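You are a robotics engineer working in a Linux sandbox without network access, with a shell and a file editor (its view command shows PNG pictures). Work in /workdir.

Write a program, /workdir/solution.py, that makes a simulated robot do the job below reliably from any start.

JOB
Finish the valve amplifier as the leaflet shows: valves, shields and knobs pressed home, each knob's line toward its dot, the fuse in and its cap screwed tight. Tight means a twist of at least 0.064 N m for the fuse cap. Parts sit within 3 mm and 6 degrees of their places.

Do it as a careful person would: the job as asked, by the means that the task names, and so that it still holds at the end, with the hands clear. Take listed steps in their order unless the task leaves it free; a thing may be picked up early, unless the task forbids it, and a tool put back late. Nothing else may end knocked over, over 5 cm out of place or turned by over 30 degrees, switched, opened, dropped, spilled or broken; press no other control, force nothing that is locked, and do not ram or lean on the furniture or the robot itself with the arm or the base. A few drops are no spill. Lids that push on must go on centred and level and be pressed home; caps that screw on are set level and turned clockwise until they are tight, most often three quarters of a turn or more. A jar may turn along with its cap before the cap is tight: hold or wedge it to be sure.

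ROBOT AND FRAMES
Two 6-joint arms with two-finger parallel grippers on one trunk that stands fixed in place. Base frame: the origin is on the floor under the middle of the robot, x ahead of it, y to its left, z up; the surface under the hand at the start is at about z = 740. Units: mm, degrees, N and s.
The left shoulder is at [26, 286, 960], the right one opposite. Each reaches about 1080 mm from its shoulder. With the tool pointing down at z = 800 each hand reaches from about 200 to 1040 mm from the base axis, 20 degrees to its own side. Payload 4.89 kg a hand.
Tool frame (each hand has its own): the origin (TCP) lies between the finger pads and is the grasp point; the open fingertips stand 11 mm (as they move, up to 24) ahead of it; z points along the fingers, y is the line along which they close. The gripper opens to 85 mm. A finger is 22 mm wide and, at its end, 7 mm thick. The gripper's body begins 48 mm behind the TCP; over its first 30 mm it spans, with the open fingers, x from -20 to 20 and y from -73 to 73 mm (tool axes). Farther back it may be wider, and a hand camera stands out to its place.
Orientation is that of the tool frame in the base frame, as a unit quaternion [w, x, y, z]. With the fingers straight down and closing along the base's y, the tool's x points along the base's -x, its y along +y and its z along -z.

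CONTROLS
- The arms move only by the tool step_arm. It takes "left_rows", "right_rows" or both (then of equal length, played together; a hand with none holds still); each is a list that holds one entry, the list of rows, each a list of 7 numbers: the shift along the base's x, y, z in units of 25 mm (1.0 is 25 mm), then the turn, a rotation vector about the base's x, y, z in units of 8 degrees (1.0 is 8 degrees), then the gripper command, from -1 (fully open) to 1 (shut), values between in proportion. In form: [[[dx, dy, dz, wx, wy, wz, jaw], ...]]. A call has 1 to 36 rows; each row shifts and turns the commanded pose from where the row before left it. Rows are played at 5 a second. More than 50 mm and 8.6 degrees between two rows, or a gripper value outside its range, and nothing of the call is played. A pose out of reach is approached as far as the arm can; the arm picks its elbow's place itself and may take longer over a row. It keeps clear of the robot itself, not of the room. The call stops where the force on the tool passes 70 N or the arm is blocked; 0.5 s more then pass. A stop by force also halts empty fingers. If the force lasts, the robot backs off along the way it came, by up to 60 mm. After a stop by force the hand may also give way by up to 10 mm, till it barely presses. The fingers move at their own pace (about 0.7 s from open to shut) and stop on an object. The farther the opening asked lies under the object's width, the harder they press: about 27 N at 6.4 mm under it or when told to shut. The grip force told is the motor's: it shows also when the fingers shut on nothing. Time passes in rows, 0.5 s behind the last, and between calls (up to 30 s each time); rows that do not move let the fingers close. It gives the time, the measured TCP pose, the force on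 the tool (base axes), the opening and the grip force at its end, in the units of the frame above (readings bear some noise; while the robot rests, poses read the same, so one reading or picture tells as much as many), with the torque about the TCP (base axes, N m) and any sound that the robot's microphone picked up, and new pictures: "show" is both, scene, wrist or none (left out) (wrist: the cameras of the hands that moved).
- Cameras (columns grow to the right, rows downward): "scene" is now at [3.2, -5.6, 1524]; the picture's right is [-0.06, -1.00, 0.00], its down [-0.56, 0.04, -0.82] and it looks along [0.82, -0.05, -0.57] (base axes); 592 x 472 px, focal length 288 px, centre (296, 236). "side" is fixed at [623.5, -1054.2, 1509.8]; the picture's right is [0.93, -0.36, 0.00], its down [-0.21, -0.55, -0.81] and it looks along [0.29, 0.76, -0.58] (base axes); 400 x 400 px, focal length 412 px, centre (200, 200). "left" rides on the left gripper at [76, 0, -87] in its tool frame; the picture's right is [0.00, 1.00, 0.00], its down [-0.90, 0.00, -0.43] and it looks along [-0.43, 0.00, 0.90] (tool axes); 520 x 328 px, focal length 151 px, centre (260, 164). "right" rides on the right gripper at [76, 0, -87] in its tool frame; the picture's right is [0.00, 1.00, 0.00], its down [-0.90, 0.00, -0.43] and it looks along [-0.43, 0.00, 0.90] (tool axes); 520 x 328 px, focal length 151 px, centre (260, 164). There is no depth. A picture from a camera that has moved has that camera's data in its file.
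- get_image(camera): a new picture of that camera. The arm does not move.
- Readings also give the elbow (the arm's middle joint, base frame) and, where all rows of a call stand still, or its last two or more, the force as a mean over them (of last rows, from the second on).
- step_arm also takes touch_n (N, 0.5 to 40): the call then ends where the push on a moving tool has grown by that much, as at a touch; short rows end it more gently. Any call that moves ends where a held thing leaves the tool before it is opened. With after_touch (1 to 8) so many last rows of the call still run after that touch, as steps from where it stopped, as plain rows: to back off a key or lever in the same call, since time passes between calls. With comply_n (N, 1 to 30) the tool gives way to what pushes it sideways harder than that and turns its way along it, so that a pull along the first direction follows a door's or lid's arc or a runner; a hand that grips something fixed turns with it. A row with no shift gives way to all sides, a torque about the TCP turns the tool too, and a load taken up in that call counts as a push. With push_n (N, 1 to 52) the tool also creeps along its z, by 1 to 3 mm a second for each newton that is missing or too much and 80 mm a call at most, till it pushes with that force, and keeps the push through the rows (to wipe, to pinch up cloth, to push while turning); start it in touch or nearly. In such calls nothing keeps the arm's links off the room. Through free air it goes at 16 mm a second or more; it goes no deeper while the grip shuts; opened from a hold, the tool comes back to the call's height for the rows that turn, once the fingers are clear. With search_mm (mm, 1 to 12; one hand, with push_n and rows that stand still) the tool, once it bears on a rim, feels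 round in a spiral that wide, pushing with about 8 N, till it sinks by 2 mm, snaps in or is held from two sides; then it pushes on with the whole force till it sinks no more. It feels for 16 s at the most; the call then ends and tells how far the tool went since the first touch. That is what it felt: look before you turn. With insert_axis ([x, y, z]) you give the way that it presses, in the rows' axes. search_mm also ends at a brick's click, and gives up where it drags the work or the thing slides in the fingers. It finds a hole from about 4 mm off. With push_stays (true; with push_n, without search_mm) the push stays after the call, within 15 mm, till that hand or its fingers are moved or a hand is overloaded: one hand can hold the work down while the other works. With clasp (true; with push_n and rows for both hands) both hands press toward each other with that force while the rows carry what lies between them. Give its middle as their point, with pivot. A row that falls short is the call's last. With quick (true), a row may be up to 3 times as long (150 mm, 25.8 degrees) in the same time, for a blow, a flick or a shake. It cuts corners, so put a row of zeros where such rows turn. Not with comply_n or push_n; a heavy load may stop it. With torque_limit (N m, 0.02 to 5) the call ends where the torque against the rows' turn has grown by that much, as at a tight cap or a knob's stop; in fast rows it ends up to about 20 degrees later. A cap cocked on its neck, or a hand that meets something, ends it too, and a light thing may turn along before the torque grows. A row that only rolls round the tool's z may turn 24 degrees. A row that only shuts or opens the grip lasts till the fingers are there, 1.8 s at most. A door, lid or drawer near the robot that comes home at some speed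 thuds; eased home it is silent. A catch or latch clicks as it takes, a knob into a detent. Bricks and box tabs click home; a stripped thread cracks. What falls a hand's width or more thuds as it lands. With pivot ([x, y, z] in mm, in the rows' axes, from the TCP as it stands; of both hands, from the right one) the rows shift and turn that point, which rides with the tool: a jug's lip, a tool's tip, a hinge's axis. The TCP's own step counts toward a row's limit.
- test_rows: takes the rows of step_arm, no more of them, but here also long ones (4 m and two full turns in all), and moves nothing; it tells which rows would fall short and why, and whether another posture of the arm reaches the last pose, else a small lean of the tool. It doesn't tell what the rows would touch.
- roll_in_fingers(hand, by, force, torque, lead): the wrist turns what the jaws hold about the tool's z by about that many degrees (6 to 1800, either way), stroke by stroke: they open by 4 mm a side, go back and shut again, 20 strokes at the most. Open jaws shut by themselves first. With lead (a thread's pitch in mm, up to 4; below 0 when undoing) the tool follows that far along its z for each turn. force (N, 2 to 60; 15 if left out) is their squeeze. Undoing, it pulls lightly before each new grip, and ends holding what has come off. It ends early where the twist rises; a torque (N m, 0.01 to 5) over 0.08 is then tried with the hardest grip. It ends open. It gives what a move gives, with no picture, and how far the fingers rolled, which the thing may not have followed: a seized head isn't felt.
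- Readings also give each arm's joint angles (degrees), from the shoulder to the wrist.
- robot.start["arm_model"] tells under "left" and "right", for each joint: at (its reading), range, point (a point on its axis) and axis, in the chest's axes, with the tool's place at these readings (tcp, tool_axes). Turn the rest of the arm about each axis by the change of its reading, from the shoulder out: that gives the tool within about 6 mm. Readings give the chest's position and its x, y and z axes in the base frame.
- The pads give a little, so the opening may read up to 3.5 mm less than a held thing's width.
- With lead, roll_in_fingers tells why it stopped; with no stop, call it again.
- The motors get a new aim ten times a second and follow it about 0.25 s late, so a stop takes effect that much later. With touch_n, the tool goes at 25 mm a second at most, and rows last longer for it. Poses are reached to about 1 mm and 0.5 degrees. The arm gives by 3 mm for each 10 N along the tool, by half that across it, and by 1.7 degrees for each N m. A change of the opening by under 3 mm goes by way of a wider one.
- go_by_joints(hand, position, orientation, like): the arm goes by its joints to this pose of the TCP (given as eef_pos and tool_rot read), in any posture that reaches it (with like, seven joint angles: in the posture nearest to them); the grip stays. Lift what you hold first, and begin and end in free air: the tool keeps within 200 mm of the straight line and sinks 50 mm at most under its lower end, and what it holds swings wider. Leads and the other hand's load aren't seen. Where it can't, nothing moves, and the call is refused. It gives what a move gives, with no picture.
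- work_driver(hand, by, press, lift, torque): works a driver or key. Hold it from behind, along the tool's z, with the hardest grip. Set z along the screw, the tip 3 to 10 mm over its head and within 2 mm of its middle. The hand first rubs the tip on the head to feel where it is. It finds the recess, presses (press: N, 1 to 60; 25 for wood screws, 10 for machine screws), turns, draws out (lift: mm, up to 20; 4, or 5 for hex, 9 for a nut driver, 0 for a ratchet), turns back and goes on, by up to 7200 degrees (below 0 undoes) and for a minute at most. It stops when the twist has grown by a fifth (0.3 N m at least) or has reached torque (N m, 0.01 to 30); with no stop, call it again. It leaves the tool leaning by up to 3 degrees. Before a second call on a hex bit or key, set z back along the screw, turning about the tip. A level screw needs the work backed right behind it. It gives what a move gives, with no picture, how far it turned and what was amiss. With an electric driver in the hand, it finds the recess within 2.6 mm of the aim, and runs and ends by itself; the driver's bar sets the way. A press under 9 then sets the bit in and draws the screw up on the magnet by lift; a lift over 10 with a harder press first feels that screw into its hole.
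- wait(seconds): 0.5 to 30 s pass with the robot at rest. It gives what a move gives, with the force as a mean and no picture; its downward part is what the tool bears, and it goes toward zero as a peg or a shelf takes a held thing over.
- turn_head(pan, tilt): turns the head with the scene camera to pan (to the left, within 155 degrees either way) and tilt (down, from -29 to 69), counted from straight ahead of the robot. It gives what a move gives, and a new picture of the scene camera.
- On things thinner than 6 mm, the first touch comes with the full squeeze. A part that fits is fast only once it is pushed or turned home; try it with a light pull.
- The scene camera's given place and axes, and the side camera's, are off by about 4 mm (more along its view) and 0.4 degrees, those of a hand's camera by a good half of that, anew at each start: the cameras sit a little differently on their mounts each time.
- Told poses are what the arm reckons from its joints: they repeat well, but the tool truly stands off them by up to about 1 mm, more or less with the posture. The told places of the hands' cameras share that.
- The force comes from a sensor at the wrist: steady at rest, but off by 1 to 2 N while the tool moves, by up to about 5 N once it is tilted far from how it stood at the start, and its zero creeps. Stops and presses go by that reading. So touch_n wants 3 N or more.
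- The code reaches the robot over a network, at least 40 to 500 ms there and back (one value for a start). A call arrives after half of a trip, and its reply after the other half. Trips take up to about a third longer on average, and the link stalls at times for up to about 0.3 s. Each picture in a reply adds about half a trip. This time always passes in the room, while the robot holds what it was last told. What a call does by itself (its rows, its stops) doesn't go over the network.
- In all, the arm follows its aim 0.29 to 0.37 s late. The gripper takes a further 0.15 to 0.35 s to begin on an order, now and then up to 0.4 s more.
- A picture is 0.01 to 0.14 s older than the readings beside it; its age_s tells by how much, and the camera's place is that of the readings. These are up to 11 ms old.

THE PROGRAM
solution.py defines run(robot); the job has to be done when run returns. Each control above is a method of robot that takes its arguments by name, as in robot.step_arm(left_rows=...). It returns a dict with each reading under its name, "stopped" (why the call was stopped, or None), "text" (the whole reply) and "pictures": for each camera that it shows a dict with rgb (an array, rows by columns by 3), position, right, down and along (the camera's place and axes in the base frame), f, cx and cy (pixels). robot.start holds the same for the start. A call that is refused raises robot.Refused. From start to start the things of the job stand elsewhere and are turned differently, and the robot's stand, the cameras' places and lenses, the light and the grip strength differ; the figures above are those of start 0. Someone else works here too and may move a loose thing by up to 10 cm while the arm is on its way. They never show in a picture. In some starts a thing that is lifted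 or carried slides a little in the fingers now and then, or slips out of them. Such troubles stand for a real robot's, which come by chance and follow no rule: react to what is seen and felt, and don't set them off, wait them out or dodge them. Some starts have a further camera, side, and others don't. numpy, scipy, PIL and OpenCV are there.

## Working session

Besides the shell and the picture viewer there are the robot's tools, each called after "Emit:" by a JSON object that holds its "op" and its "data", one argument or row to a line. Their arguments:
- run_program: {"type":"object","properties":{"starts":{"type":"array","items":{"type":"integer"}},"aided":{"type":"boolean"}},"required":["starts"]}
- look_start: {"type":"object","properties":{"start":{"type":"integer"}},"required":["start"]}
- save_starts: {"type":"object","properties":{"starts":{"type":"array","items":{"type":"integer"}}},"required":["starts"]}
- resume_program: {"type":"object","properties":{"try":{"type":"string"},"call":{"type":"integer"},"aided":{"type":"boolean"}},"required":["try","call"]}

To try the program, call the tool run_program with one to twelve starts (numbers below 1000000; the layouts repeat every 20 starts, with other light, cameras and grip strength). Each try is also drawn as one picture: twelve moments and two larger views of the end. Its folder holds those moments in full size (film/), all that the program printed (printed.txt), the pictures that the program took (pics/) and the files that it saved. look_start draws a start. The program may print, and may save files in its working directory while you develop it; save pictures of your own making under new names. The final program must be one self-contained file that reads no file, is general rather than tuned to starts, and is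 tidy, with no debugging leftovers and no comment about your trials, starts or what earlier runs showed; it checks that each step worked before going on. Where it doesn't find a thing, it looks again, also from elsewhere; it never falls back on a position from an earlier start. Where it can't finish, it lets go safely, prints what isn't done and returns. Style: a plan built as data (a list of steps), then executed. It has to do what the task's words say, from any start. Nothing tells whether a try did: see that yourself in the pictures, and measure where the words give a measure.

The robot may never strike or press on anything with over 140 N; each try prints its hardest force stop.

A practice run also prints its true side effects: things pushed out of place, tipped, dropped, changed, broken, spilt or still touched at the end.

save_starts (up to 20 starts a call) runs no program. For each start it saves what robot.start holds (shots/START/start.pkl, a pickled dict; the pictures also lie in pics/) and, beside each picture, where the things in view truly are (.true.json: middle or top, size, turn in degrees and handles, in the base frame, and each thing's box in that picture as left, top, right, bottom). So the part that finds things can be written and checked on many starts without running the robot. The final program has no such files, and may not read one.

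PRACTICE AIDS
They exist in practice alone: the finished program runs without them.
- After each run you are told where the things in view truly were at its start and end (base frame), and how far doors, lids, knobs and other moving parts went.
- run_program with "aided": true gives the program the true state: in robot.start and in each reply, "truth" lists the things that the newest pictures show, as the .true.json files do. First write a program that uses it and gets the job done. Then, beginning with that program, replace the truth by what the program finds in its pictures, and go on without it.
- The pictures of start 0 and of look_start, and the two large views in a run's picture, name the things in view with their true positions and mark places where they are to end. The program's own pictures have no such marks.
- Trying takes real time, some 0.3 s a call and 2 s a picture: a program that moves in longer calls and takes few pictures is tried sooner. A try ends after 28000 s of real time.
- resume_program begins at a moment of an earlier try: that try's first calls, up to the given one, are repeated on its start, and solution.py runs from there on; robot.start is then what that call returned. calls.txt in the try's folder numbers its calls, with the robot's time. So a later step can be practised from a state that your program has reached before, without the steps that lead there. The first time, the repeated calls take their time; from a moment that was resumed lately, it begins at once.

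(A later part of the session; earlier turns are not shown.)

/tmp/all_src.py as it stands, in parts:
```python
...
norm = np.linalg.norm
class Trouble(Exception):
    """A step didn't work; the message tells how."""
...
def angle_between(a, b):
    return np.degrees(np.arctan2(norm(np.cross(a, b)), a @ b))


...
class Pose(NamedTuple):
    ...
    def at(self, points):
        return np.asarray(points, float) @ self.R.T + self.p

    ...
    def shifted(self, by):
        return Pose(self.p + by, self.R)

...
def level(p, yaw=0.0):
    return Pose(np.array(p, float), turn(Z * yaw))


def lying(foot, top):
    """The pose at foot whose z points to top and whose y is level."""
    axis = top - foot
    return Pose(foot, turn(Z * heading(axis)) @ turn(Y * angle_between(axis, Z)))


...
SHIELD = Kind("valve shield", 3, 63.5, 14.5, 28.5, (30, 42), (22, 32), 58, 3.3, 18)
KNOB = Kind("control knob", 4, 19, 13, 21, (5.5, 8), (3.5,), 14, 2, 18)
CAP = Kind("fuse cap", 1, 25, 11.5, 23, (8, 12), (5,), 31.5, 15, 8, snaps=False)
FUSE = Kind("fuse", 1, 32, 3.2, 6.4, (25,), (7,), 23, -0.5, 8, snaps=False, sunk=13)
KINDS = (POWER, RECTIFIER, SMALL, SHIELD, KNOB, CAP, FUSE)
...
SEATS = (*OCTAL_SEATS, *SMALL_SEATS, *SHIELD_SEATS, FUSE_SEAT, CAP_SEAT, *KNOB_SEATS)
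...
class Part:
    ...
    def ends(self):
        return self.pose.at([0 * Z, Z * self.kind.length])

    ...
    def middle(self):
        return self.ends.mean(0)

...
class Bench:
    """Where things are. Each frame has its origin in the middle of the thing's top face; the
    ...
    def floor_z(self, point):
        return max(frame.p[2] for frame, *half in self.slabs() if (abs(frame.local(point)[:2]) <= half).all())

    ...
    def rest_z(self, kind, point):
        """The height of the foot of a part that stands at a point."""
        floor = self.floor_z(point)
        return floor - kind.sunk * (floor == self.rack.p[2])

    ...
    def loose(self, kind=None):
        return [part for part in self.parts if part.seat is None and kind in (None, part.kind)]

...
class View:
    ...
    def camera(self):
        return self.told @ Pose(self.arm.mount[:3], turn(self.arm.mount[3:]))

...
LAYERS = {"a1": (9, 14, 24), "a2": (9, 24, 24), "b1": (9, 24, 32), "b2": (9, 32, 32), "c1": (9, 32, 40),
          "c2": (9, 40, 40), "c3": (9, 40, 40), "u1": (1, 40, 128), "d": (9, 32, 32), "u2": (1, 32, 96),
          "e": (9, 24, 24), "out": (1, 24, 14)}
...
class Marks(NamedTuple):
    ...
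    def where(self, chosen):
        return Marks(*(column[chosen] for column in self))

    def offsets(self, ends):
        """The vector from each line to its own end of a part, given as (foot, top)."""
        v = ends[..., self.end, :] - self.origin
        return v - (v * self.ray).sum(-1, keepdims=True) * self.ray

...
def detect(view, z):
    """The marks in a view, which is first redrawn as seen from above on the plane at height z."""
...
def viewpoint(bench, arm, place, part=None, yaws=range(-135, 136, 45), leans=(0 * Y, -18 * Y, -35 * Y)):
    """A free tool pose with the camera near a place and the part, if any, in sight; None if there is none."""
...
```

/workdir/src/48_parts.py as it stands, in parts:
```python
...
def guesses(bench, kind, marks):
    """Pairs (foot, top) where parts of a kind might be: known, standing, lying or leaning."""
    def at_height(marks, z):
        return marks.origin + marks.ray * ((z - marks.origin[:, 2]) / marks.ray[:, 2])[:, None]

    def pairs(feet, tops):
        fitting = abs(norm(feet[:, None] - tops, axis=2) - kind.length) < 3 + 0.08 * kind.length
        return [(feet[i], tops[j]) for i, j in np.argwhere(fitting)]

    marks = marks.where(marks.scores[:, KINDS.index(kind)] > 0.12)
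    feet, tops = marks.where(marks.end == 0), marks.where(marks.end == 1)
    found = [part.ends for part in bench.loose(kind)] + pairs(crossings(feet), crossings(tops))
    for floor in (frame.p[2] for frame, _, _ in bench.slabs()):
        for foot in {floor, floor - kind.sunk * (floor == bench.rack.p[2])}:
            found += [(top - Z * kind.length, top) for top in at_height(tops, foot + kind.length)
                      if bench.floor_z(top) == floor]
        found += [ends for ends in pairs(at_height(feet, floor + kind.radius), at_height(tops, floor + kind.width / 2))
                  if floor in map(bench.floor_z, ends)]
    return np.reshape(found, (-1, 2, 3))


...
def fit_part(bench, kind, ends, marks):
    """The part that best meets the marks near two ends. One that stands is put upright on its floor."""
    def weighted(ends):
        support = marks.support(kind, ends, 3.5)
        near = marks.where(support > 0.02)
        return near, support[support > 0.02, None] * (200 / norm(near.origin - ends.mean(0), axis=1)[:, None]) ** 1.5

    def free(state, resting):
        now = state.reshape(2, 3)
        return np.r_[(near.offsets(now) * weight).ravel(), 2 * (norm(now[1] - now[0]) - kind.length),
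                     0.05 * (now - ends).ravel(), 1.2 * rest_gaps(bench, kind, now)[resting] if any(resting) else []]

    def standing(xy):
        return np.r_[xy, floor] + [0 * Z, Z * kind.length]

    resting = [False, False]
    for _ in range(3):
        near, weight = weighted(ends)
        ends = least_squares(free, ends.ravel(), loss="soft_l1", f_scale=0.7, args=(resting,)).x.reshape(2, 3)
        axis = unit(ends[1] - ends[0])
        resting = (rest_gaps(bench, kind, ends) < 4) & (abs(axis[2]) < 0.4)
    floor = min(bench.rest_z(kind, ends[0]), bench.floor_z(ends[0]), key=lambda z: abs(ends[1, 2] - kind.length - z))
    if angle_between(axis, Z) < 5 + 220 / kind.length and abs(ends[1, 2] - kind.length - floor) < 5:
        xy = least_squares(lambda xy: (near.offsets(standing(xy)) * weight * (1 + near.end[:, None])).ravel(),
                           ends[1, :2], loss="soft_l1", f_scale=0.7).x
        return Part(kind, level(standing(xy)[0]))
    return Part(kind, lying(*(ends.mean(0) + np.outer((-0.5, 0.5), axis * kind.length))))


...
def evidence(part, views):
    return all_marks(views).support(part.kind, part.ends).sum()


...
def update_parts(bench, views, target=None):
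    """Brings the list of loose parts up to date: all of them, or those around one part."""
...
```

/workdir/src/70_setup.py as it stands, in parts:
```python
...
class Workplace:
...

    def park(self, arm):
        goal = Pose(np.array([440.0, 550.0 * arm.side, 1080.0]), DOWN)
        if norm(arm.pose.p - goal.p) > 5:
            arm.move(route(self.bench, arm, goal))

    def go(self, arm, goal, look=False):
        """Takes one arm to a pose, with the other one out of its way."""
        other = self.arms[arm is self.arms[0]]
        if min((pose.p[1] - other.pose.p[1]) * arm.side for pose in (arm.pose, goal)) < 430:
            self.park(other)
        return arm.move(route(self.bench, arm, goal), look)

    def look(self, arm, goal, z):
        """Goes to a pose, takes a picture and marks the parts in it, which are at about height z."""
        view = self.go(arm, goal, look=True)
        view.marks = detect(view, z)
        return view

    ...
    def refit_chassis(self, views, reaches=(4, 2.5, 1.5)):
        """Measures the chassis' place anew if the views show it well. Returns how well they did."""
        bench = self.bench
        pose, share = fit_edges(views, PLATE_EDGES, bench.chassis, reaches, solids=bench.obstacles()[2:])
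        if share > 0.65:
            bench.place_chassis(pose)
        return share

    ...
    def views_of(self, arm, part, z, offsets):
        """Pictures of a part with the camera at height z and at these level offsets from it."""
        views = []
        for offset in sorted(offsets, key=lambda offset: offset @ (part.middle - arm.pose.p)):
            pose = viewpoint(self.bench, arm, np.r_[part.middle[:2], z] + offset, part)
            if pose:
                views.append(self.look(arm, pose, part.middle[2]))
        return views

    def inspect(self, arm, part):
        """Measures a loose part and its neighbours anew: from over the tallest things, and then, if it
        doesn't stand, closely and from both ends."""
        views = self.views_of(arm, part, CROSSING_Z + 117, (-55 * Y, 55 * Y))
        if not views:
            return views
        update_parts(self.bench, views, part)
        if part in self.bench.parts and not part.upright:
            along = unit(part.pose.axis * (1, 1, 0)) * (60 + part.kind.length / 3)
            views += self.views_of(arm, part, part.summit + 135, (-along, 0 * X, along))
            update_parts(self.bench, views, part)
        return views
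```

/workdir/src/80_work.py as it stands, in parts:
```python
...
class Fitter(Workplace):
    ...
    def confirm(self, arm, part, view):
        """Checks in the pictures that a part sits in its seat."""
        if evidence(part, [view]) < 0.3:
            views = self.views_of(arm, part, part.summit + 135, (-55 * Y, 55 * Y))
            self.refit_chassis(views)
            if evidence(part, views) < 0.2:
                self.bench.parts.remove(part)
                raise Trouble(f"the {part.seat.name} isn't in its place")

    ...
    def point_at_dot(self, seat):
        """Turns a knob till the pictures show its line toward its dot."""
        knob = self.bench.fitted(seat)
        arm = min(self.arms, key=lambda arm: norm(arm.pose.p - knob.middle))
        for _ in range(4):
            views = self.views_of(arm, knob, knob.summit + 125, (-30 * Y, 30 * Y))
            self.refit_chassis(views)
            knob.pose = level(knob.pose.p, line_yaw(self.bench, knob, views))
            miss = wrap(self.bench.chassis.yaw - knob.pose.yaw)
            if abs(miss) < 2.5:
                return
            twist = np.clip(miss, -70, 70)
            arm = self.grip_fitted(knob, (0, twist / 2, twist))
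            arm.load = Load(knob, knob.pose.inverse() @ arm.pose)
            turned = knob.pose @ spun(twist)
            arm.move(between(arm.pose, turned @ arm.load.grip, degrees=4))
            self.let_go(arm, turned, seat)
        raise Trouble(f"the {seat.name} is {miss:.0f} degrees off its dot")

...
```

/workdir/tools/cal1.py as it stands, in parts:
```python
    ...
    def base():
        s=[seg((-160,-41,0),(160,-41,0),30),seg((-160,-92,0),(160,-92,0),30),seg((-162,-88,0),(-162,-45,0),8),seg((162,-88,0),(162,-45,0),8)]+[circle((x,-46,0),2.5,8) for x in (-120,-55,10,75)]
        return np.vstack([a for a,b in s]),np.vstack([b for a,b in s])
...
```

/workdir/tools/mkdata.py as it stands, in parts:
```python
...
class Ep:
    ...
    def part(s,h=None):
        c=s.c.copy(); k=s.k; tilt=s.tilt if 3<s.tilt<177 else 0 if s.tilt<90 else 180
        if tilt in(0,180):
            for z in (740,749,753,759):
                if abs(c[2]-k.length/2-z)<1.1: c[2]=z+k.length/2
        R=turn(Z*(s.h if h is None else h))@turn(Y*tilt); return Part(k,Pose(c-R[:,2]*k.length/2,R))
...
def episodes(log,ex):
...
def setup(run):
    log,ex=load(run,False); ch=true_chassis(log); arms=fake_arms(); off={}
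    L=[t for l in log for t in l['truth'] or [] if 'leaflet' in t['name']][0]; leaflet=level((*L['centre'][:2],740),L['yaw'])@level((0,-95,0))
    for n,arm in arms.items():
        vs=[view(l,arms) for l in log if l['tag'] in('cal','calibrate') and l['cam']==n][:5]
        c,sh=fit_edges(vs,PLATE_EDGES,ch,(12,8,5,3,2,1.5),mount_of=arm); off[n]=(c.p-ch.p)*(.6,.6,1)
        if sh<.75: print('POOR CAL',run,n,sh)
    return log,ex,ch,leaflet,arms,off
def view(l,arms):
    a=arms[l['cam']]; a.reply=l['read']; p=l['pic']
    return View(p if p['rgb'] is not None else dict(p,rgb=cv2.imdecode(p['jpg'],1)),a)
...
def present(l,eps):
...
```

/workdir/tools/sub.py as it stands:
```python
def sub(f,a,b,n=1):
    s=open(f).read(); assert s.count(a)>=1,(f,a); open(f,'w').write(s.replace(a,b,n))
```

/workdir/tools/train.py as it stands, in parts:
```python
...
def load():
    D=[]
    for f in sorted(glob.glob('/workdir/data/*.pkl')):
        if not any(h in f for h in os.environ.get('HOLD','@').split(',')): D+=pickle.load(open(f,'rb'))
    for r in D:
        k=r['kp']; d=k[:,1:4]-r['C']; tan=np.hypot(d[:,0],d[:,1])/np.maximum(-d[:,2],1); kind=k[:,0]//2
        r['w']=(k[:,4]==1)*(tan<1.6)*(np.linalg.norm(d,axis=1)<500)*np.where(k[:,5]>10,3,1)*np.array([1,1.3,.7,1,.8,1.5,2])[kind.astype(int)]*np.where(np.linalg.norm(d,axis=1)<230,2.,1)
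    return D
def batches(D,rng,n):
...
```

View /workdir/v/a.png

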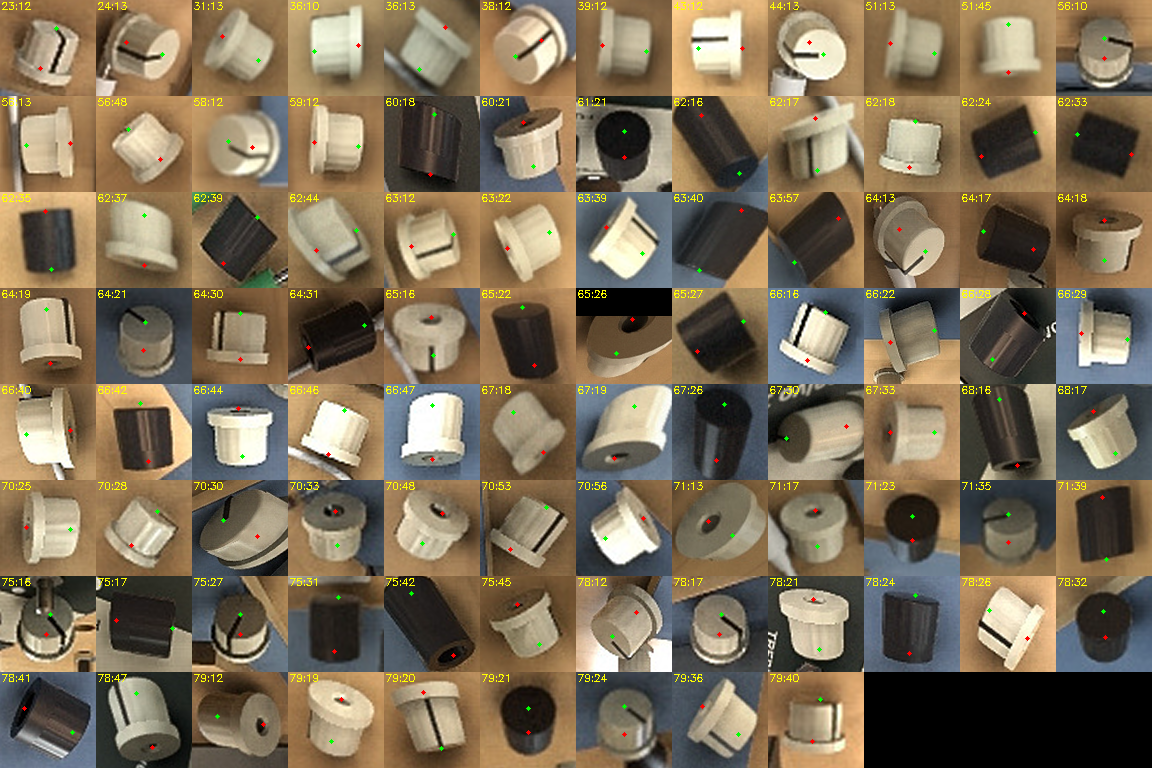

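```bash
cd /workdir && python3 tools/show_eps.py 0,1,2,6 0 "how!='held' and known"
```

```text
85/workdir/tools/show_eps.py:15: RuntimeWarning: invalid value encountered in scalar divide
  d=k[0,6:9]-r['C']; ax=k[1,1:4]-k[0,1:4]; cos=abs(d@ax)/np.linalg.norm(d)/np.linalg.norm(ax)
```

View /workdir/v/a.png

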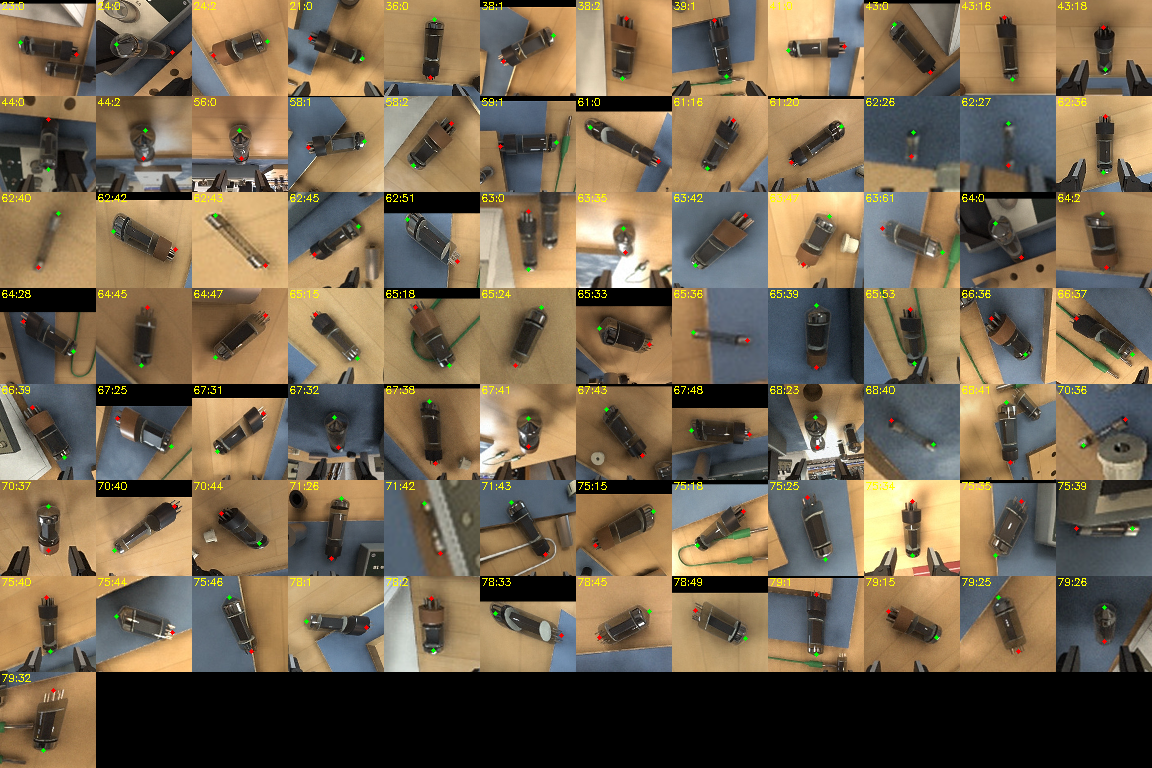

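```bash
cd /workdir && python3 - <<'E'
exec(open('tools/sub.py').read())
sub('tools/train.py','''        if not any(h in f for h in os.environ.get('HOLD','@').split(',')): D+=pickle.load(open(f,'rb'))
    for r in D:
        k=r['kp']; d=k[:,1:4]-r['C']; tan=np.hypot(d[:,0],d[:,1])/np.maximum(-d[:,2],1); kind=k[:,0]//2
        r['w']=(k[:,4]==1)*(tan<1.6)*(np.linalg.norm(d,axis=1)<500)*np.where(k[:,5]>10,3,1)*np.array([1,1.3,.7,1,.8,1.5,2])[kind.astype(int)]*np.where(np.linalg.norm(d,axis=1)<230,2.,1)
    return D''','''        if any(h in f for h in os.environ.get('HOLD','@').split(',')): continue
        R=pickle.load(open(f,'rb')); tot=np.zeros(999)
        for r in R:
            k=r['kp']; d=k[:,1:4]-r['C']; tan=np.hypot(d[:,0],d[:,1])/np.maximum(-d[:,2],1); dist=np.linalg.norm(d,axis=1)
            r['w']=(k[:,4]==1)*np.where(tan<1.3,1,.3*(tan<1.6))*(dist<500)*np.where(dist<260,2.5,1)*(k[:,3]>700); np.add.at(tot,k[:,10].astype(int),r['w'])
        for r in R:
            k=r['kp']; kind=(k[:,0]//2).astype(int)
            r['w']=r['w']*10/(tot[k[:,10].astype(int)]+20)**.6*np.where(k[:,9]==2,.5,np.where(k[:,5]>10,np.array([3,3,3,4,3,2.5,3])[kind],np.array([.9,1.2,.7,.8,.7,1.4,2.2])[kind]))
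        D+=R
    if __name__=='__main__':
        K=np.vstack([r['kp'] for r in D]); W=np.concatenate([r['w'] for r in D]); W/=W.sum()/100
        for nm,m in (('up',(K[:,5]<=10)&(K[:,9]==0)),('lying',(K[:,5]>10)&(K[:,5]<170)&(K[:,9]==0)),('flip',(K[:,5]>=170)&(K[:,9]==0)),('seat',K[:,9]==1),('held',K[:,9]==2)): print(nm,np.bincount((K[m,0]//2).astype(int),W[m],7).round(1))
    return D''')
E
HOLD=start53,start79,start66,start43 nohup python3 tools/train.py nets/v3.pkl 30000 nets/v2.pkl 0.008 > nets/v3.log 2>&1 &
sleep 45; cat nets/v3.log; free -m
```

```text
up [3.3 2.6 6.9 5.8 7.9 4.3 9.1]
lying [ 7.1  3.1  2.8 17.3 12.8  3.6  2. ]
flip [0.  0.  0.  2.3 0.9 0.7 0. ]
seat [1.8 1.  0.9 1.1 1.  0.5 0.4]
held [0.1 0.1 0.2 0.2 0.2 0.  0. ]
7227 88110
20 rel 0.547 1s
250 rel 0.596 16s
500 rel 0.626 44s
               total        used        free      shared  buff/cache   available
Mem:            3984         997         952          14        2287        2987
Swap:              0           0           0
```

```bash
cd /workdir && grep -h -E "RAISED|trouble|thud|crack|left the|leaves" runs/01[2-5]*/notes.txt | sed -E 's/^[0-9]+ [0-9]+ +//; s/[0-9]+/N/g' | cut -c1-190 | sort | uniq -c | sort -rn | head -30
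```

```text
      8 trouble no clear way for the right arm
      5 trouble no clear way for the left arm
      3 survey RAISED Trouble("the fuse can't be looked at")
      3 inspect RAISED Trouble("the fuse can't be looked at")
      2 trouble the right arm didn't get through (stopped in row N (right hand): the arm was blocked (forearm on something outside); the commanded pose is now the measured one)
      2 trouble the left arm didn't get through (it fell short)
      2 trouble the fuse slipped out of the fingers
      2 survey RAISED Trouble("the right arm didn't get through (stopped in row N (right hand): the force on the tool passed its limit at N N (the readings are from after the stop); the commanded po
      2 step_arm ['heard: thud, thud']
      2 step_arm ['heard: thud', 'stopped in row N (left hand): the held thing left the tool; the commanded pose is now the measured one']
      2 inspect RAISED Trouble("the right arm didn't get through (stopped in row N (right hand): the force on the tool passed its limit at N N (the readings are from after the stop); the commanded p
      2 insert RAISED Trouble("the left arm didn't get through (it fell short)")
      1 trouble the valve shield slipped out of the fingers
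      1 trouble the right arm didn't get through (stopped in row N (right hand): the arm was blocked; the commanded pose is now the measured one)
      1 trouble the right arm didn't get through (it fell short)
      1 step_arm ['heard: thud, thud, thud']
      1 step_arm ['heard: thud']
      1 step_arm ['heard: thud', 'stopped in row N (right hand): the held thing left the tool; the commanded pose is now the measured one']
      1 screw_tight RAISED Trouble('there is no room to grip the fuse cap')
      1 insert RAISED Trouble("the level knob doesn't go in")
```

```bash
cd /workdir && grep -E -B3 -A3 "thud|slipped" runs/01[2-5]*/notes.txt | cut -c6-230 | sed 's/notes.txt//' | head -90
```

```text
015_start63/-37 101 placed valve shield [ 496. -185.  755.] tilt 90.3 err [0. 0. 0.] tilt 90/90
015_start63/-52 144     step_arm ["stopped in row 13 (right hand): the force on the tool changed by as much as was asked; the commanded pose now lies on the row's line, as far along as "]
015_start63/-54 148 placed valve shield [ 464. -252.  755.] tilt 90.3 err [0. 0. 0.] tilt 90/90
015_start63/:55 151     step_arm ['heard: thud, thud']
015_start63/-69 191     step_arm ["stopped in row 12 (right hand): the force on the tool changed by as much as was asked; the commanded pose now lies on the row's line, as far along as "]
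015_start63/-71 194 placed valve shield [ 498. -193.  754.] tilt 90.3 err [0. 0. 0.] tilt 90/90
015_start63/-87 242     step_arm ["stopped in row 14 (right hand): the force on the tool changed by as much as was asked; the commanded pose now lies on the row's line, as far along as "]

015_start63/-398 1075 placed rectifier valve [511. 180. 755.] tilt 90.9 err [0. 0. 0.] tilt 91/91
015_start63/-413 1118     step_arm ["stopped in row 11 (right hand): the force on the tool changed by as much as was asked; the commanded pose now lies on the row's line, as far along as "]
015_start63/-415 1121 placed valve shield [ 454. -351.  755.] tilt 90.3 err [0. 0. 0.] tilt 90/90
015_start63/:417 1125     step_arm ['heard: thud, thud']
015_start63/-443 1190     step_arm ["stopped in row 12 (right hand): the force on the tool changed by as much as was asked; the commanded pose now lies on the row's line, as far along as "]
015_start63/-445 1193 placed fuse [ 526.6 -498.3  755.4] tilt 0.0 err [-0.4  0.7 -0.6] tilt 0/0
015_start63/-460 1234     step_arm ["stopped in row 12 (right hand): the force on the tool changed by as much as was asked; the commanded pose now lies on the row's line, as far along as "]

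015_start70/-36 109     step_arm ["stopped in row 13 (right hand): the force on the tool changed by as much as was asked; the commanded pose now lies on the row's line, as far along as "]
015_start70/-38 112 placed valve shield [407. 179. 755.] tilt 90.3 err [0. 0. 0.] tilt 90/90
015_start70/-46 136 trouble no clear way for the left arm
015_start70/:60 168     step_arm ['heard: thud', 'stopped in row 29 (right hand): the held thing left the tool; the commanded pose is now the measured one']
015_start70/:60 168 trouble the valve shield slipped out of the fingers
015_start70/-75 205     step_arm ["stopped in row 10 (left hand): the force on the tool changed by as much as was asked; the commanded pose now lies on the row's line, as far along as t"]
015_start70/-77 209 placed power valve [375. 359. 756.] tilt 90.8 err [0. 0. 0.] tilt 91/91
015_start70/-93 255     step_arm ["stopped in row 12 (left hand): the force on the tool changed by as much as was asked; the commanded pose now lies on the row's line, as far along as t"]

015_start70/-185 492 placed control knob [ 484. -270.  761.] tilt 99.8 err [0. 0. 0.] tilt 99/99
015_start70/-200 535     step_arm ["stopped in row 9 (right hand): the force on the tool changed by as much as was asked; the commanded pose now lies on the row's line, as far along as t"]
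015_start70/-202 538 placed fuse cap [ 399. -347.  752.] tilt 90.0 err [0. 0. 0.] tilt 90/90
015_start70/:216 578     step_arm ['heard: thud', 'stopped in row 20 (left hand): the held thing left the tool; the commanded pose is now the measured one']
015_start70/:216 578 trouble the fuse slipped out of the fingers
015_start70/-228 604     step_arm ["stopped in row 7 (right hand): the force on the tool changed by as much as was asked; the commanded pose now lies on the row's line, as far along as t"]
015_start70/-230 608 placed control knob [ 477. -494.  749.] tilt 99.8 err [0. 0. 0.] tilt 0/0 yaw 64.0
015_start70/-246 650     step_arm ["stopped in row 11 (left hand): the force on the tool changed by as much as was asked; the commanded pose now lies on the row's line, as far along as t"]

015_start75/-348 1012 trouble no clear way for the left arm
015_start75/-360 1046     step_arm ["stopped in row 13 (left hand): the force on the tool changed by as much as was asked; the commanded pose now lies on the row's line, as far along as t"]
015_start75/-362 1049 placed small valve [535.6 -79.  758.7] tilt 90.0 err [-0.4  0.  -1.3] tilt 90/90
015_start75/:376 1092     step_arm ['heard: thud', 'stopped in row 25 (left hand): the held thing left the tool; the commanded pose is now the measured one']
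015_start75/:376 1092 trouble the fuse slipped out of the fingers
015_start75/-388 1123     step_arm ["stopped in row 11 (left hand): the force on the tool changed by as much as was asked; the commanded pose now lies on the row's line, as far along as t"]
015_start75/-390 1126 placed small valve [392.9 -88.2 768.5] tilt 0.0 err [ 0.9  0.8 -0.5] tilt 0/0
015_start75/-405 1172     step_arm ["stopped in row 12 (left hand): the force on the tool changed by as much as was asked; the commanded pose now lies on the row's line, as far along as t"]

015_start78/-419 1060 placed valve shield [458.3 -79.4 770.7] tilt 180.0 no truth
015_start78/-447 1131     step_arm ["stopped in row 14 (right hand): the force on the tool changed by as much as was asked; the commanded pose now lies on the row's line, as far along as "]
015_start78/-449 1134 placed valve shield [467.8 132.3 762.4] tilt 90.3 no truth
015_start78/:451 1138     step_arm ['heard: thud, thud, thud']
015_start78/-464 1170     step_arm ["stopped in row 13 (right hand): the force on the tool changed by as much as was asked; the commanded pose now lies on the row's line, as far along as "]
015_start78/-466 1173 placed fuse cap [ 618. -354.  761.] tilt 90.0 err [0. 0. 0.] tilt 90/90
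015_start78/-481 1216     step_arm ["stopped in row 11 (right hand): the force on the tool changed by as much as was asked; the commanded pose now lies on the row's line, as far along as "]

015_start79/-38 102 placed rectifier valve [ 451.5 -174.8  755.7] tilt 90.9 err [ 0.5 -0.8  0.7] tilt 91/91
015_start79/-53 144     step_arm ["stopped in row 10 (left hand): the force on the tool changed by as much as was asked; the commanded pose now lies on the row's line, as far along as t"]
015_start79/-55 147 placed power valve [852. 589. 756.] tilt 90.8 err [0. 0. 0.] tilt 91/91
015_start79/:56 150     step_arm ['heard: thud']
015_start79/-70 187     step_arm ["stopped in row 13 (right hand): the force on the tool changed by as much as was asked; the commanded pose now lies on the row's line, as far along as "]
015_start79/-72 190 placed control knob [459.2  -5.2 752. ] tilt 99.8 err [-0.8 -1.2 -0. ] tilt 100/99
015_start79/-87 230     step_arm ["stopped in row 13 (right hand): the force on the tool changed by as much as was asked; the commanded pose now lies on the row's line, as far along as "]
```

```bash
cd /workdir && grep -E -B7 -A2 "insert RAISED Trouble..the left arm|no room to grip" runs/013*/notes.txt | cut -c6-260 | sed 's/notes.txt//' | head -60
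```

```text
013_start51/-326 944 refit_chassis -> share 0.9 [610.2 -19.6 793.3] -89.8
013_start51/-329 964     step_arm ['the left tool went since the first touch: [8.1, -5.7, -11.9]', 'stopped in row 5 (left hand): it sank and bears again, or is held from two sides; the commanded pose is now the measured one']
013_start51/-329 964 press -> False foot [ 15.  -54.4  -1.1]
013_start51/-333 987     step_arm ['the left tool went since the first touch: [8.6, -3.7, -11.6]', 'stopped in row 5 (left hand): it sank and bears again, or is held from two sides; the commanded pose is now the measured one']
013_start51/-333 987 press -> False foot [ 14.4 -54.3  -1. ]
013_start51/-337 1010     step_arm ['the left tool went since the first touch: [6.0, -2.6, -4.6]']
013_start51/-337 1010 press -> False foot [ 10. -64.  17.]
013_start51/:338 1011 insert RAISED Trouble("the left arm didn't get through (it fell short)")
013_start51/-338 1011 free_hands
013_start51/-341 1018     step_arm ["stopped in row 13 (left hand): the force on the tool changed by as much as was asked; the commanded pose now lies on the row's line, as far along as t"]

013_start57/-198 630 pick_up left fuse [637.5 344.5 768.8] tilt 0.0 pitch 0.0 cost 3.6 fuse
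013_start57/-199 633 close_on err [-0.9 -0.1 -0.2] tilt 0/0 open 18
013_start57/-203 642 close_on -> True 6.5
013_start57/-204 644 pick_up -> True 6.5
013_start57/-205 648 refit_chassis -> share 0.9 [709.1  78.9 792.8] -89.9
013_start57/-208 672     step_arm ['the left tool went since the first touch: [2.2, -0.5, -3.5]']
013_start57/-208 672 press -> False foot [85. -8. 26.]
013_start57/:209 674 insert RAISED Trouble("the left arm didn't get through (it fell short)")
013_start57/-209 674 free_hands
013_start57/-212 684     step_arm ["stopped in row 17 (left hand): the force on the tool changed by as much as was asked; the commanded pose now lies on the row's line, as far along as t"]
```

```bash
cd /workdir && cat > /tmp/t.py <<'E'
exec(open('/workdir/tools/base.py').read())
import collections
S=collections.defaultdict(list)
for run in sorted(glob.glob('runs/01[45]*')):
    ex=pickle.load(open(run+'/extra.pkl','rb')); E=pickle.load(open('eps/'+run[5:]+'.pkl','rb')); calls={c[0]:c for c in ex['calls']}
    P=ex['placed']
    for c,k,g in P:
        g=Pose(*g); K=KINDS[k]; mid=g.at(Z*K.length/2); tilt=angle_between(g.axis,Z)
        es=[e for e in E if e['k']==k and c<e['first']<=c+9 and norm(e['c']-mid)<250 and e['how']!='held']
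        if not es: continue
        rd=calls[c][4]; n=min(('left','right'),key=lambda n:norm(np.array(rd.get(n+'_eef_pos',[0,0,0]))-mid)); w,x,y,z=rd[n+'_tool_rot']; R=Rotation.from_quat([x,y,z,w]).as_matrix()
        e=es[-1]; d=norm((e['c']-mid)[:2]); floor=round(mid[2]-(K.radius if 20<tilt<160 else K.length/2))
        if 20<tilt<160: S[K.name,'lay','mat' if 745<floor<752 else 'table' if floor<745 else 'plate'].append('%.0f'%d+('' if d<8 else '(p%.0f f%.0f r%.0f)'%(angle_between(-R[:,2],g.axis),rd[n+'_ft_force'][2],np.degrees(np.arcsin(abs(R[2,1]))))))
        else: S[K.name,'stand',''].append('%.0f'%d+('!' if abs(e['tilt']-tilt)>5 else ''))
for k in sorted(S): print(k,' '.join(S[k]))
E
python3 /tmp/t.py; tail -2 nets/v3.log
```

```text
('control knob', 'lay', 'mat') 21(p45 f0 r0) 1 12(p75 f0 r0) 8(p60 f2 r0) 2 37(p90 f1 r0) 4 22(p45 f1 r8) 2 0 3 8(p105 f1 r0) 2 6 31(p45 f0 r0) 1 7 1 3 3 1 2
('control knob', 'lay', 'plate') 1 1 7 5 1 1
('control knob', 'lay', 'table') 2 1 2 0 4 10(p45 f-1 r0) 2 4 3 7 3 3 1 1 100(p45 f-1 r0) 3 21(p45 f2 r0) 2 9(p105 f-0 r8) 18(p45 f2 r0) 8 3 1 1 1 8(p105 f-1 r0)
('control knob', 'stand', '') 2 3 2 1 3 2
('fuse', 'lay', 'mat') 3
('fuse', 'lay', 'table') 2
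('fuse', 'stand', '') 0 2 1 1 0 1 1 2 0 1 0 0 2 1
('fuse cap', 'lay', 'mat') 3 159(p128 f2 r8) 3 5 2 24(p75 f1 r0) 73(p45 f0 r0) 5 7 3 3 3
('fuse cap', 'lay', 'plate') 1 0 4 2 1 6
('fuse cap', 'lay', 'table') 4 2 1 8(p128 f0 r0) 6 5 2 2 2 6 1
('fuse cap', 'stand', '') 1 0 2 1 1 2 2 2 1 1 1 2 2
('power valve', 'lay', 'mat') 11(p45 f1 r1) 8(p45 f2 r0) 2 1 9(p45 f-0 r0) 6 10(p60 f1 r0) 3 6 3 1 122(p60 f2 r0) 1 2 2 19(p45 f-2 r16) 14(p90 f0 r0) 114(p45 f2 r0)
('power valve', 'lay', 'plate') 1
('power valve', 'lay', 'table') 5 5 6 4 1 1 7 4 5 1 5 4 13(p60 f1 r0) 1 2 5 13(p45 f-0 r0) 17(p90 f0 r0)
('power valve', 'stand', '') 3 1 1
('rectifier valve', 'lay', 'mat') 1 0 30(p90 f0 r0) 1 1 2 197(p45 f2 r0) 131(p45 f4 r8) 217(p75 f-0 r0) 8(p45 f0 r0) 109(p75 f0 r0)
('rectifier valve', 'lay', 'plate') 7
('rectifier valve', 'lay', 'table') 2 10(p60 f1 r0) 2 2 1 2 8 5 1 1
('rectifier valve', 'stand', '') 1
('small valve', 'lay', 'mat') 2 114(p60 f0 r0) 1 162(p60 f2 r0) 6 204(p45 f2 r0) 6 5 0 2 3 2 4 5
('small valve', 'lay', 'table') 5 11(p60 f1 r0) 3 3 5 0 1 0 7
('small valve', 'stand', '') 0 1 1 1 2 1 1 2 1 3 2 3 1 1 1 1 1 0 1 1
('valve shield', 'lay', 'mat') 1 1 90(p45 f-0 r0) 109(p45 f0 r8) 19(p75 f1 r0) 124(p90 f1 r0) 17(p45 f1 r0) 1 5 2 3 3 4 21(p75 f2 r0) 1 4 1 183(p45 f-0 r0) 2 1 5 104(p105 f1 r0) 1 1 5
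('valve shield', 'lay', 'plate') 1 10(p45 f0 r0)
('valve shield', 'lay', 'table') 3 1 67(p60 f0 r0) 4 6 3 5 5 3 1 234(p121 f0 r0) 2 4 8 0 3 2 5 4 3 2 1 4 2 5 1 1 4 8 4 3 10(p45 f1 r0) 19(p45 f-1 r0)
('valve shield', 'stand', '') 2! 1 2 1 2 1 1 2 2 1 2 2 1 44! 2
500 rel 0.626 44s
750 rel 0.598 76s
```

```bash
cd /workdir && python3 - <<'E'
exec(open('tools/sub.py').read())
f='src/48_parts.py'
sub(f,'''"""Pairs (foot, top) where parts of a kind might be: known, standing, lying or leaning."""''','''"""Pairs (foot, top) where parts of a kind might be: known, standing on either end, lying or leaning."""''')
sub(f,'''        found += [ends for ends in pairs(at_height(feet, floor + kind.radius)''','''        found += [(foot, foot - Z * kind.length) for foot in at_height(feet, floor + kind.length)
                  if bench.floor_z(foot) == floor and kind in (SHIELD, KNOB, CAP)]
        found += [ends for ends in pairs(at_height(feet, floor + kind.radius)''')
sub(f,'''One that stands is put upright on its floor."""''','''One that stands is put plumb on its floor."""''')
sub(f,'''        return np.r_[xy, floor] + [0 * Z, Z * kind.length]
''','''        return np.r_[xy, floor] + np.outer((1 - upper, upper), Z * kind.length)
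''')
sub(f,'''    floor = min(bench.rest_z(kind, ends[0]), bench.floor_z(ends[0]), key=lambda z: abs(ends[1, 2] - kind.length - z))
    if angle_between(axis, Z) < 5 + 220 / kind.length and abs(ends[1, 2] - kind.length - floor) < 5:
        xy = least_squares(lambda xy: (near.offsets(standing(xy)) * weight * (1 + near.end[:, None])).ravel(),
                           ends[1, :2], loss="soft_l1", f_scale=0.7).x
        return Part(kind, level(standing(xy)[0]))
    return Part(kind, lying(*(ends.mean(0) + np.outer((-0.5, 0.5), axis * kind.length))))
''','''    upper = int(axis[2] > 0)
    low, high = ends[1 - upper], ends[upper]
    floor = min(bench.rest_z(kind, low), bench.floor_z(low), key=lambda z: abs(high[2] - kind.length - z))
    if angle_between(high - low, Z) < 5 + 220 / kind.length and abs(high[2] - kind.length - floor) < 5:
        weight = weight * (1 + (near.end[:, None] == upper))
        xy = least_squares(lambda xy: (near.offsets(standing(xy)) * weight).ravel(), high[:2],
                           loss="soft_l1", f_scale=0.7).x
        return Part(kind, lying(*standing(xy)))
    if kind is FUSE and axis @ (2 * Z - X) < 0:      # either end may be its top
        axis = -axis
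    return Part(kind, lying(*(ends.mean(0) + np.outer((-0.5, 0.5), axis * kind.length))))
''')
f='src/70_setup.py'
sub(f,'''(60 + part.kind.length / 3)''','''(130 - part.kind.length / 2)''')
f='src/80_work.py'
sub(f,'''            views = self.views_of(arm, part, part.summit + 135, (-55 * Y, 55 * Y))
            self.refit_chassis(views)
            if evidence(part, views) < 0.2:''','''            views = [view] + self.views_of(arm, part, part.summit + 135, (-55 * Y, 55 * Y))
            self.refit_chassis(views)
            if evidence(part, views) < 0.4:''')
sub(f,'''            views = self.views_of(arm, knob, knob.summit + 125, (-30 * Y, 30 * Y))
''','''            views = self.views_of(arm, knob, knob.summit + 125, (-30 * Y, 30 * Y))
            if not views:
                raise Trouble(f"the {seat.name} can't be looked at")
''')
sub('src/70_setup.py','''        """Pictures of a part with the camera at height z and at these level offsets from it."""
        views = []
        for offset in sorted(offsets, key=lambda offset: offset @ (part.middle - arm.pose.p)):
            pose = viewpoint(self.bench, arm, np.r_[part.middle[:2], z] + offset, part)
            if pose:
                views.append(self.look(arm, pose, part.middle[2]))
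        return views
''','''        """Pictures of a part with the camera at height z and at these level offsets from it. The other
        arm takes them if this one gets none."""
        views = []
        for hand in (arm, self.other(arm)):
            for offset in sorted(offsets, key=lambda offset: offset @ (part.middle - hand.pose.p)):
                if pose := viewpoint(self.bench, hand, np.r_[part.middle[:2], z] + offset, part):
                    views.append(self.look(hand, pose, part.middle[2]))
            if views:
                break
        return views
''')
sub('src/70_setup.py','''    def park(self, arm):''','''    def other(self, arm):
        return self.arms[arm is self.arms[0]]

    def park(self, arm):''')
sub('src/70_setup.py','''        other = self.arms[arm is self.arms[0]]
''','''        other = self.other(arm)
''')
E
cat > tools/ev_parts.py <<'E'
"""ev_parts.py NET|- RUN... : finds parts in scans and in groups of close shots, against the episodes"""
import sys; sys.argv_=sys.argv[1:]; _n=__name__; __name__='x'
exec(open('/workdir/tools/mkdata.py').read()); __name__=_n
import collections
if sys.argv[1]!='-':
    P=pickle.load(open(sys.argv[1],'rb')); weights=lambda: {n:(P[n],P[n+'_b']) for n in LAYERS}
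stat=collections.defaultdict(list); V=os.environ.get('V')
def judge(p,parts,off):
    c=[q for q in parts if norm(q.middle-off-p.middle)<20]
    if not c: return 'missed',None
    q=min(c,key=lambda q:norm(q.middle-off-p.middle)+10*(q.kind is not p.kind))
    if q.kind is not p.kind: return 'kind',q
    a=angle_between(q.pose.axis,p.pose.axis); a=min(a,180-a) if p.kind is FUSE else a
    if a>140: return 'flip',q
    if a>25 or q.upright!=p.upright and p.tilt<170: return 'turn',q
    return ('ok' if norm(q.middle-off-p.middle)<4 and a<4+200/p.kind.length else 'rough'),q
for run in sys.argv[2:]:
    log,ex,ch,leaflet,arms,off=setup(run); eps=episodes(log,ex); saved=pickle.load(open('eps/'+run[5:]+'.pkl','rb'))
    for e,s in zip(eps,saved): e.h,e.known=s['h'],s['known']
    groups=[]
    for tag,g in itertools.groupby(log,key=lambda l:l['tag']):
        g=list(g)
        if tag=='scan': groups+=[('scan',g[i:i+18]) for i in range(0,len(g)-12,18)][:2]
        if tag=='shot' and len(g)>=4: groups.append(('shot',g[-4:]))
        if tag=='inspect' and 2<=len(g)<=5: groups.append(('insp',g))
    for tag,g in groups:
        st=ex['state']; bench=Bench(**{k:Pose(*v) for k,v in st['bench'].items()}); o=np.mean([off[l['cam']] for l in g],0)
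        truth=[(e,e.part()) for e,s in present(g[-1],eps) if s and e.first<=g[0]['call']+(tag=='scan')*999 or s and e.k is FUSE]
        truth+=[(e,e.part()) for e in {e for l in g for e in l['eps']} if all(e is not t for t,_ in truth)]
        for e,p in truth:
            s=next((s for s in SEATS if s.kind is p.kind and norm((ch.at((s.x,s.y,0))-p.middle)[:2])<5 and p.upright),None)
            if s: p.seat=s; bench.parts.append(replace(p,pose=p.pose.shifted(o)))
        views=[view(l,arms) for l in g]
        if tag!='scan':
            ray=[v.camera for v in views]; call=g[0]['call']
            if tag=='shot':
                c,k,goal=max((p for p in ex['placed'] if p[0]<call),key=lambda p:p[0]); aim=Pose(*goal).p; c=[t for t in truth if t[0].k is KINDS[k]]
            else: aim=np.mean([v.camera.p for v in views],0); c=[t for t in truth if not t[1].seat]
            if not c: continue
            target=min(c,key=lambda t:norm((t[1].middle-aim)[:2]))
            if norm((target[1].middle-aim)[:2])>120 or target[0].first>call: continue
        for v in views: v.marks=detect(v,774 if tag=='scan' else target[1].middle[2])
        update_parts(bench,views); parts=bench.loose()
        for e,p in truth if tag=='scan' else [target]:
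            if p.seat or not e.known or e.c[2]<700: continue
            res,q=judge(p,parts,o); how='up' if p.upright else 'flip' if p.tilt>170 else 'lying'
            stat[tag,how,p.kind.name].append((res,q and q.trust))
            if V and res!='ok' and (tag!='scan' or res!='rough'): print(run[5:],tag,g[0]['call'],'ep',eps.index(e),p.kind.name,e.c,e.tilt,res,q and (q.kind.name,(q.middle-o-p.middle).round(1),round(q.tilt),round(angle_between(q.pose.axis,p.pose.axis)),round(q.trust,2)))
        for q in parts:
            if all(norm(q.middle-p.middle)>20 for e,p in truth) and (tag=='scan' or norm((q.middle-target[1].middle)[:2])<150):
                stat[tag,'ghost',q.kind.name].append(('ghost',q.trust))
                if V: print(run[5:],tag,g[0]['call'],'ghost',q.kind.name,q.middle.round(),round(q.tilt),round(q.trust,2))
for k in sorted(stat):
    T=[t for r,t in stat[k] if t]; print(*k,dict(collections.Counter(r for r,t in stat[k])),'trust',np.percentile(T,(0,50)).round(2) if T else '')
E
sleep 500; tail -1 nets/v3.log
```

```text
5750 rel 0.581 703s
```

```bash
cd /workdir && awk 'NR>8 && NR%3==0' nets/v3.log | tr '\n' ';'; ls nets; awk 'NR%10==0' nets/v2.log | tr '\n' ';'; top -bn1 | head -12 | tail -6; lscpu | grep -E "Model name|Flags" | cut -c1-1500 | tr ' ' '\n' | grep -E "avx|amx|fma|Xeon|EPYC" | tr '\n' ' '; which gcc cc clang g++ tcc rustc go as ld
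```

```text
500 rel 0.626 44s;1250 rel 0.583 162s;2000 rel 0.608 277s;2750 rel 0.592 385s;3500 rel 0.587 473s;4250 rel 0.599 556s;5000 rel 0.592 639s;5750 rel 0.581 703s;t.pkl
v1.log
v1.pkl
v2.log
v2.pkl
v3.log
v3.pkl
2000 rel 0.410 190s;4500 rel 0.423 336s;7000 rel 0.419 506s;9500 rel 0.392 871s;12000 rel 0.371 1094s;14500 rel 0.352 1334s;17000 rel 0.316 1542s;19500 rel 0.291 1728s;22000 rel 0.264 1910s;  PID USER      PR  NI    VIRT    RES    SHR S  %CPU  %MEM     TIME+ COMMAND
 5321 agent     20   0  857032 592724  46308 S  58.2  14.5   7:05.54 python3.13
 5323 agent     20   0  857804 569388  21976 R  53.3  14.0   7:03.80 python3.13
    1 root      10 -10   66164  13576   9928 S   0.0   0.3   1:25.30 process_a+
    2 root      20   0       0      0      0 S   0.0   0.0   0:00.00 kthreadd
    3 root      20   0       0      0      0 S   0.0   0.0   0:00.00 pool_work+bash: lscpu: command not found
which: no gcc in (/usr/local/sbin:/usr/local/bin:/usr/sbin:/usr/bin:/sbin:/bin)
which: no cc in (/usr/local/sbin:/usr/local/bin:/usr/sbin:/usr/bin:/sbin:/bin)
which: no clang in (/usr/local/sbin:/usr/local/bin:/usr/sbin:/usr/bin:/sbin:/bin)
which: no g++ in (/usr/local/sbin:/usr/local/bin:/usr/sbin:/usr/bin:/sbin:/bin)
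which: no tcc in (/usr/local/sbin:/usr/local/bin:/usr/sbin:/usr/bin:/sbin:/bin)
which: no rustc in (/usr/local/sbin:/usr/local/bin:/usr/sbin:/usr/bin:/sbin:/bin)
which: no go in (/usr/local/sbin:/usr/local/bin:/usr/sbin:/usr/bin:/sbin:/bin)
which: no as in (/usr/local/sbin:/usr/local/bin:/usr/sbin:/usr/bin:/sbin:/bin)
which: no ld in (/usr/local/sbin:/usr/local/bin:/usr/sbin:/usr/bin:/sbin:/bin)
```

```bash
sleep 575; tail -1 /workdir/nets/v3.log
```

```text
14250 rel 0.550 1320s
```

```bash
sleep 575; tail -1 /workdir/nets/v3.log
```

```text
24000 rel 0.457 1894s
```

```bash
sleep 575; tail -1 /workdir/nets/v3.log
```

```text
30000 rel 0.398 2245s
```

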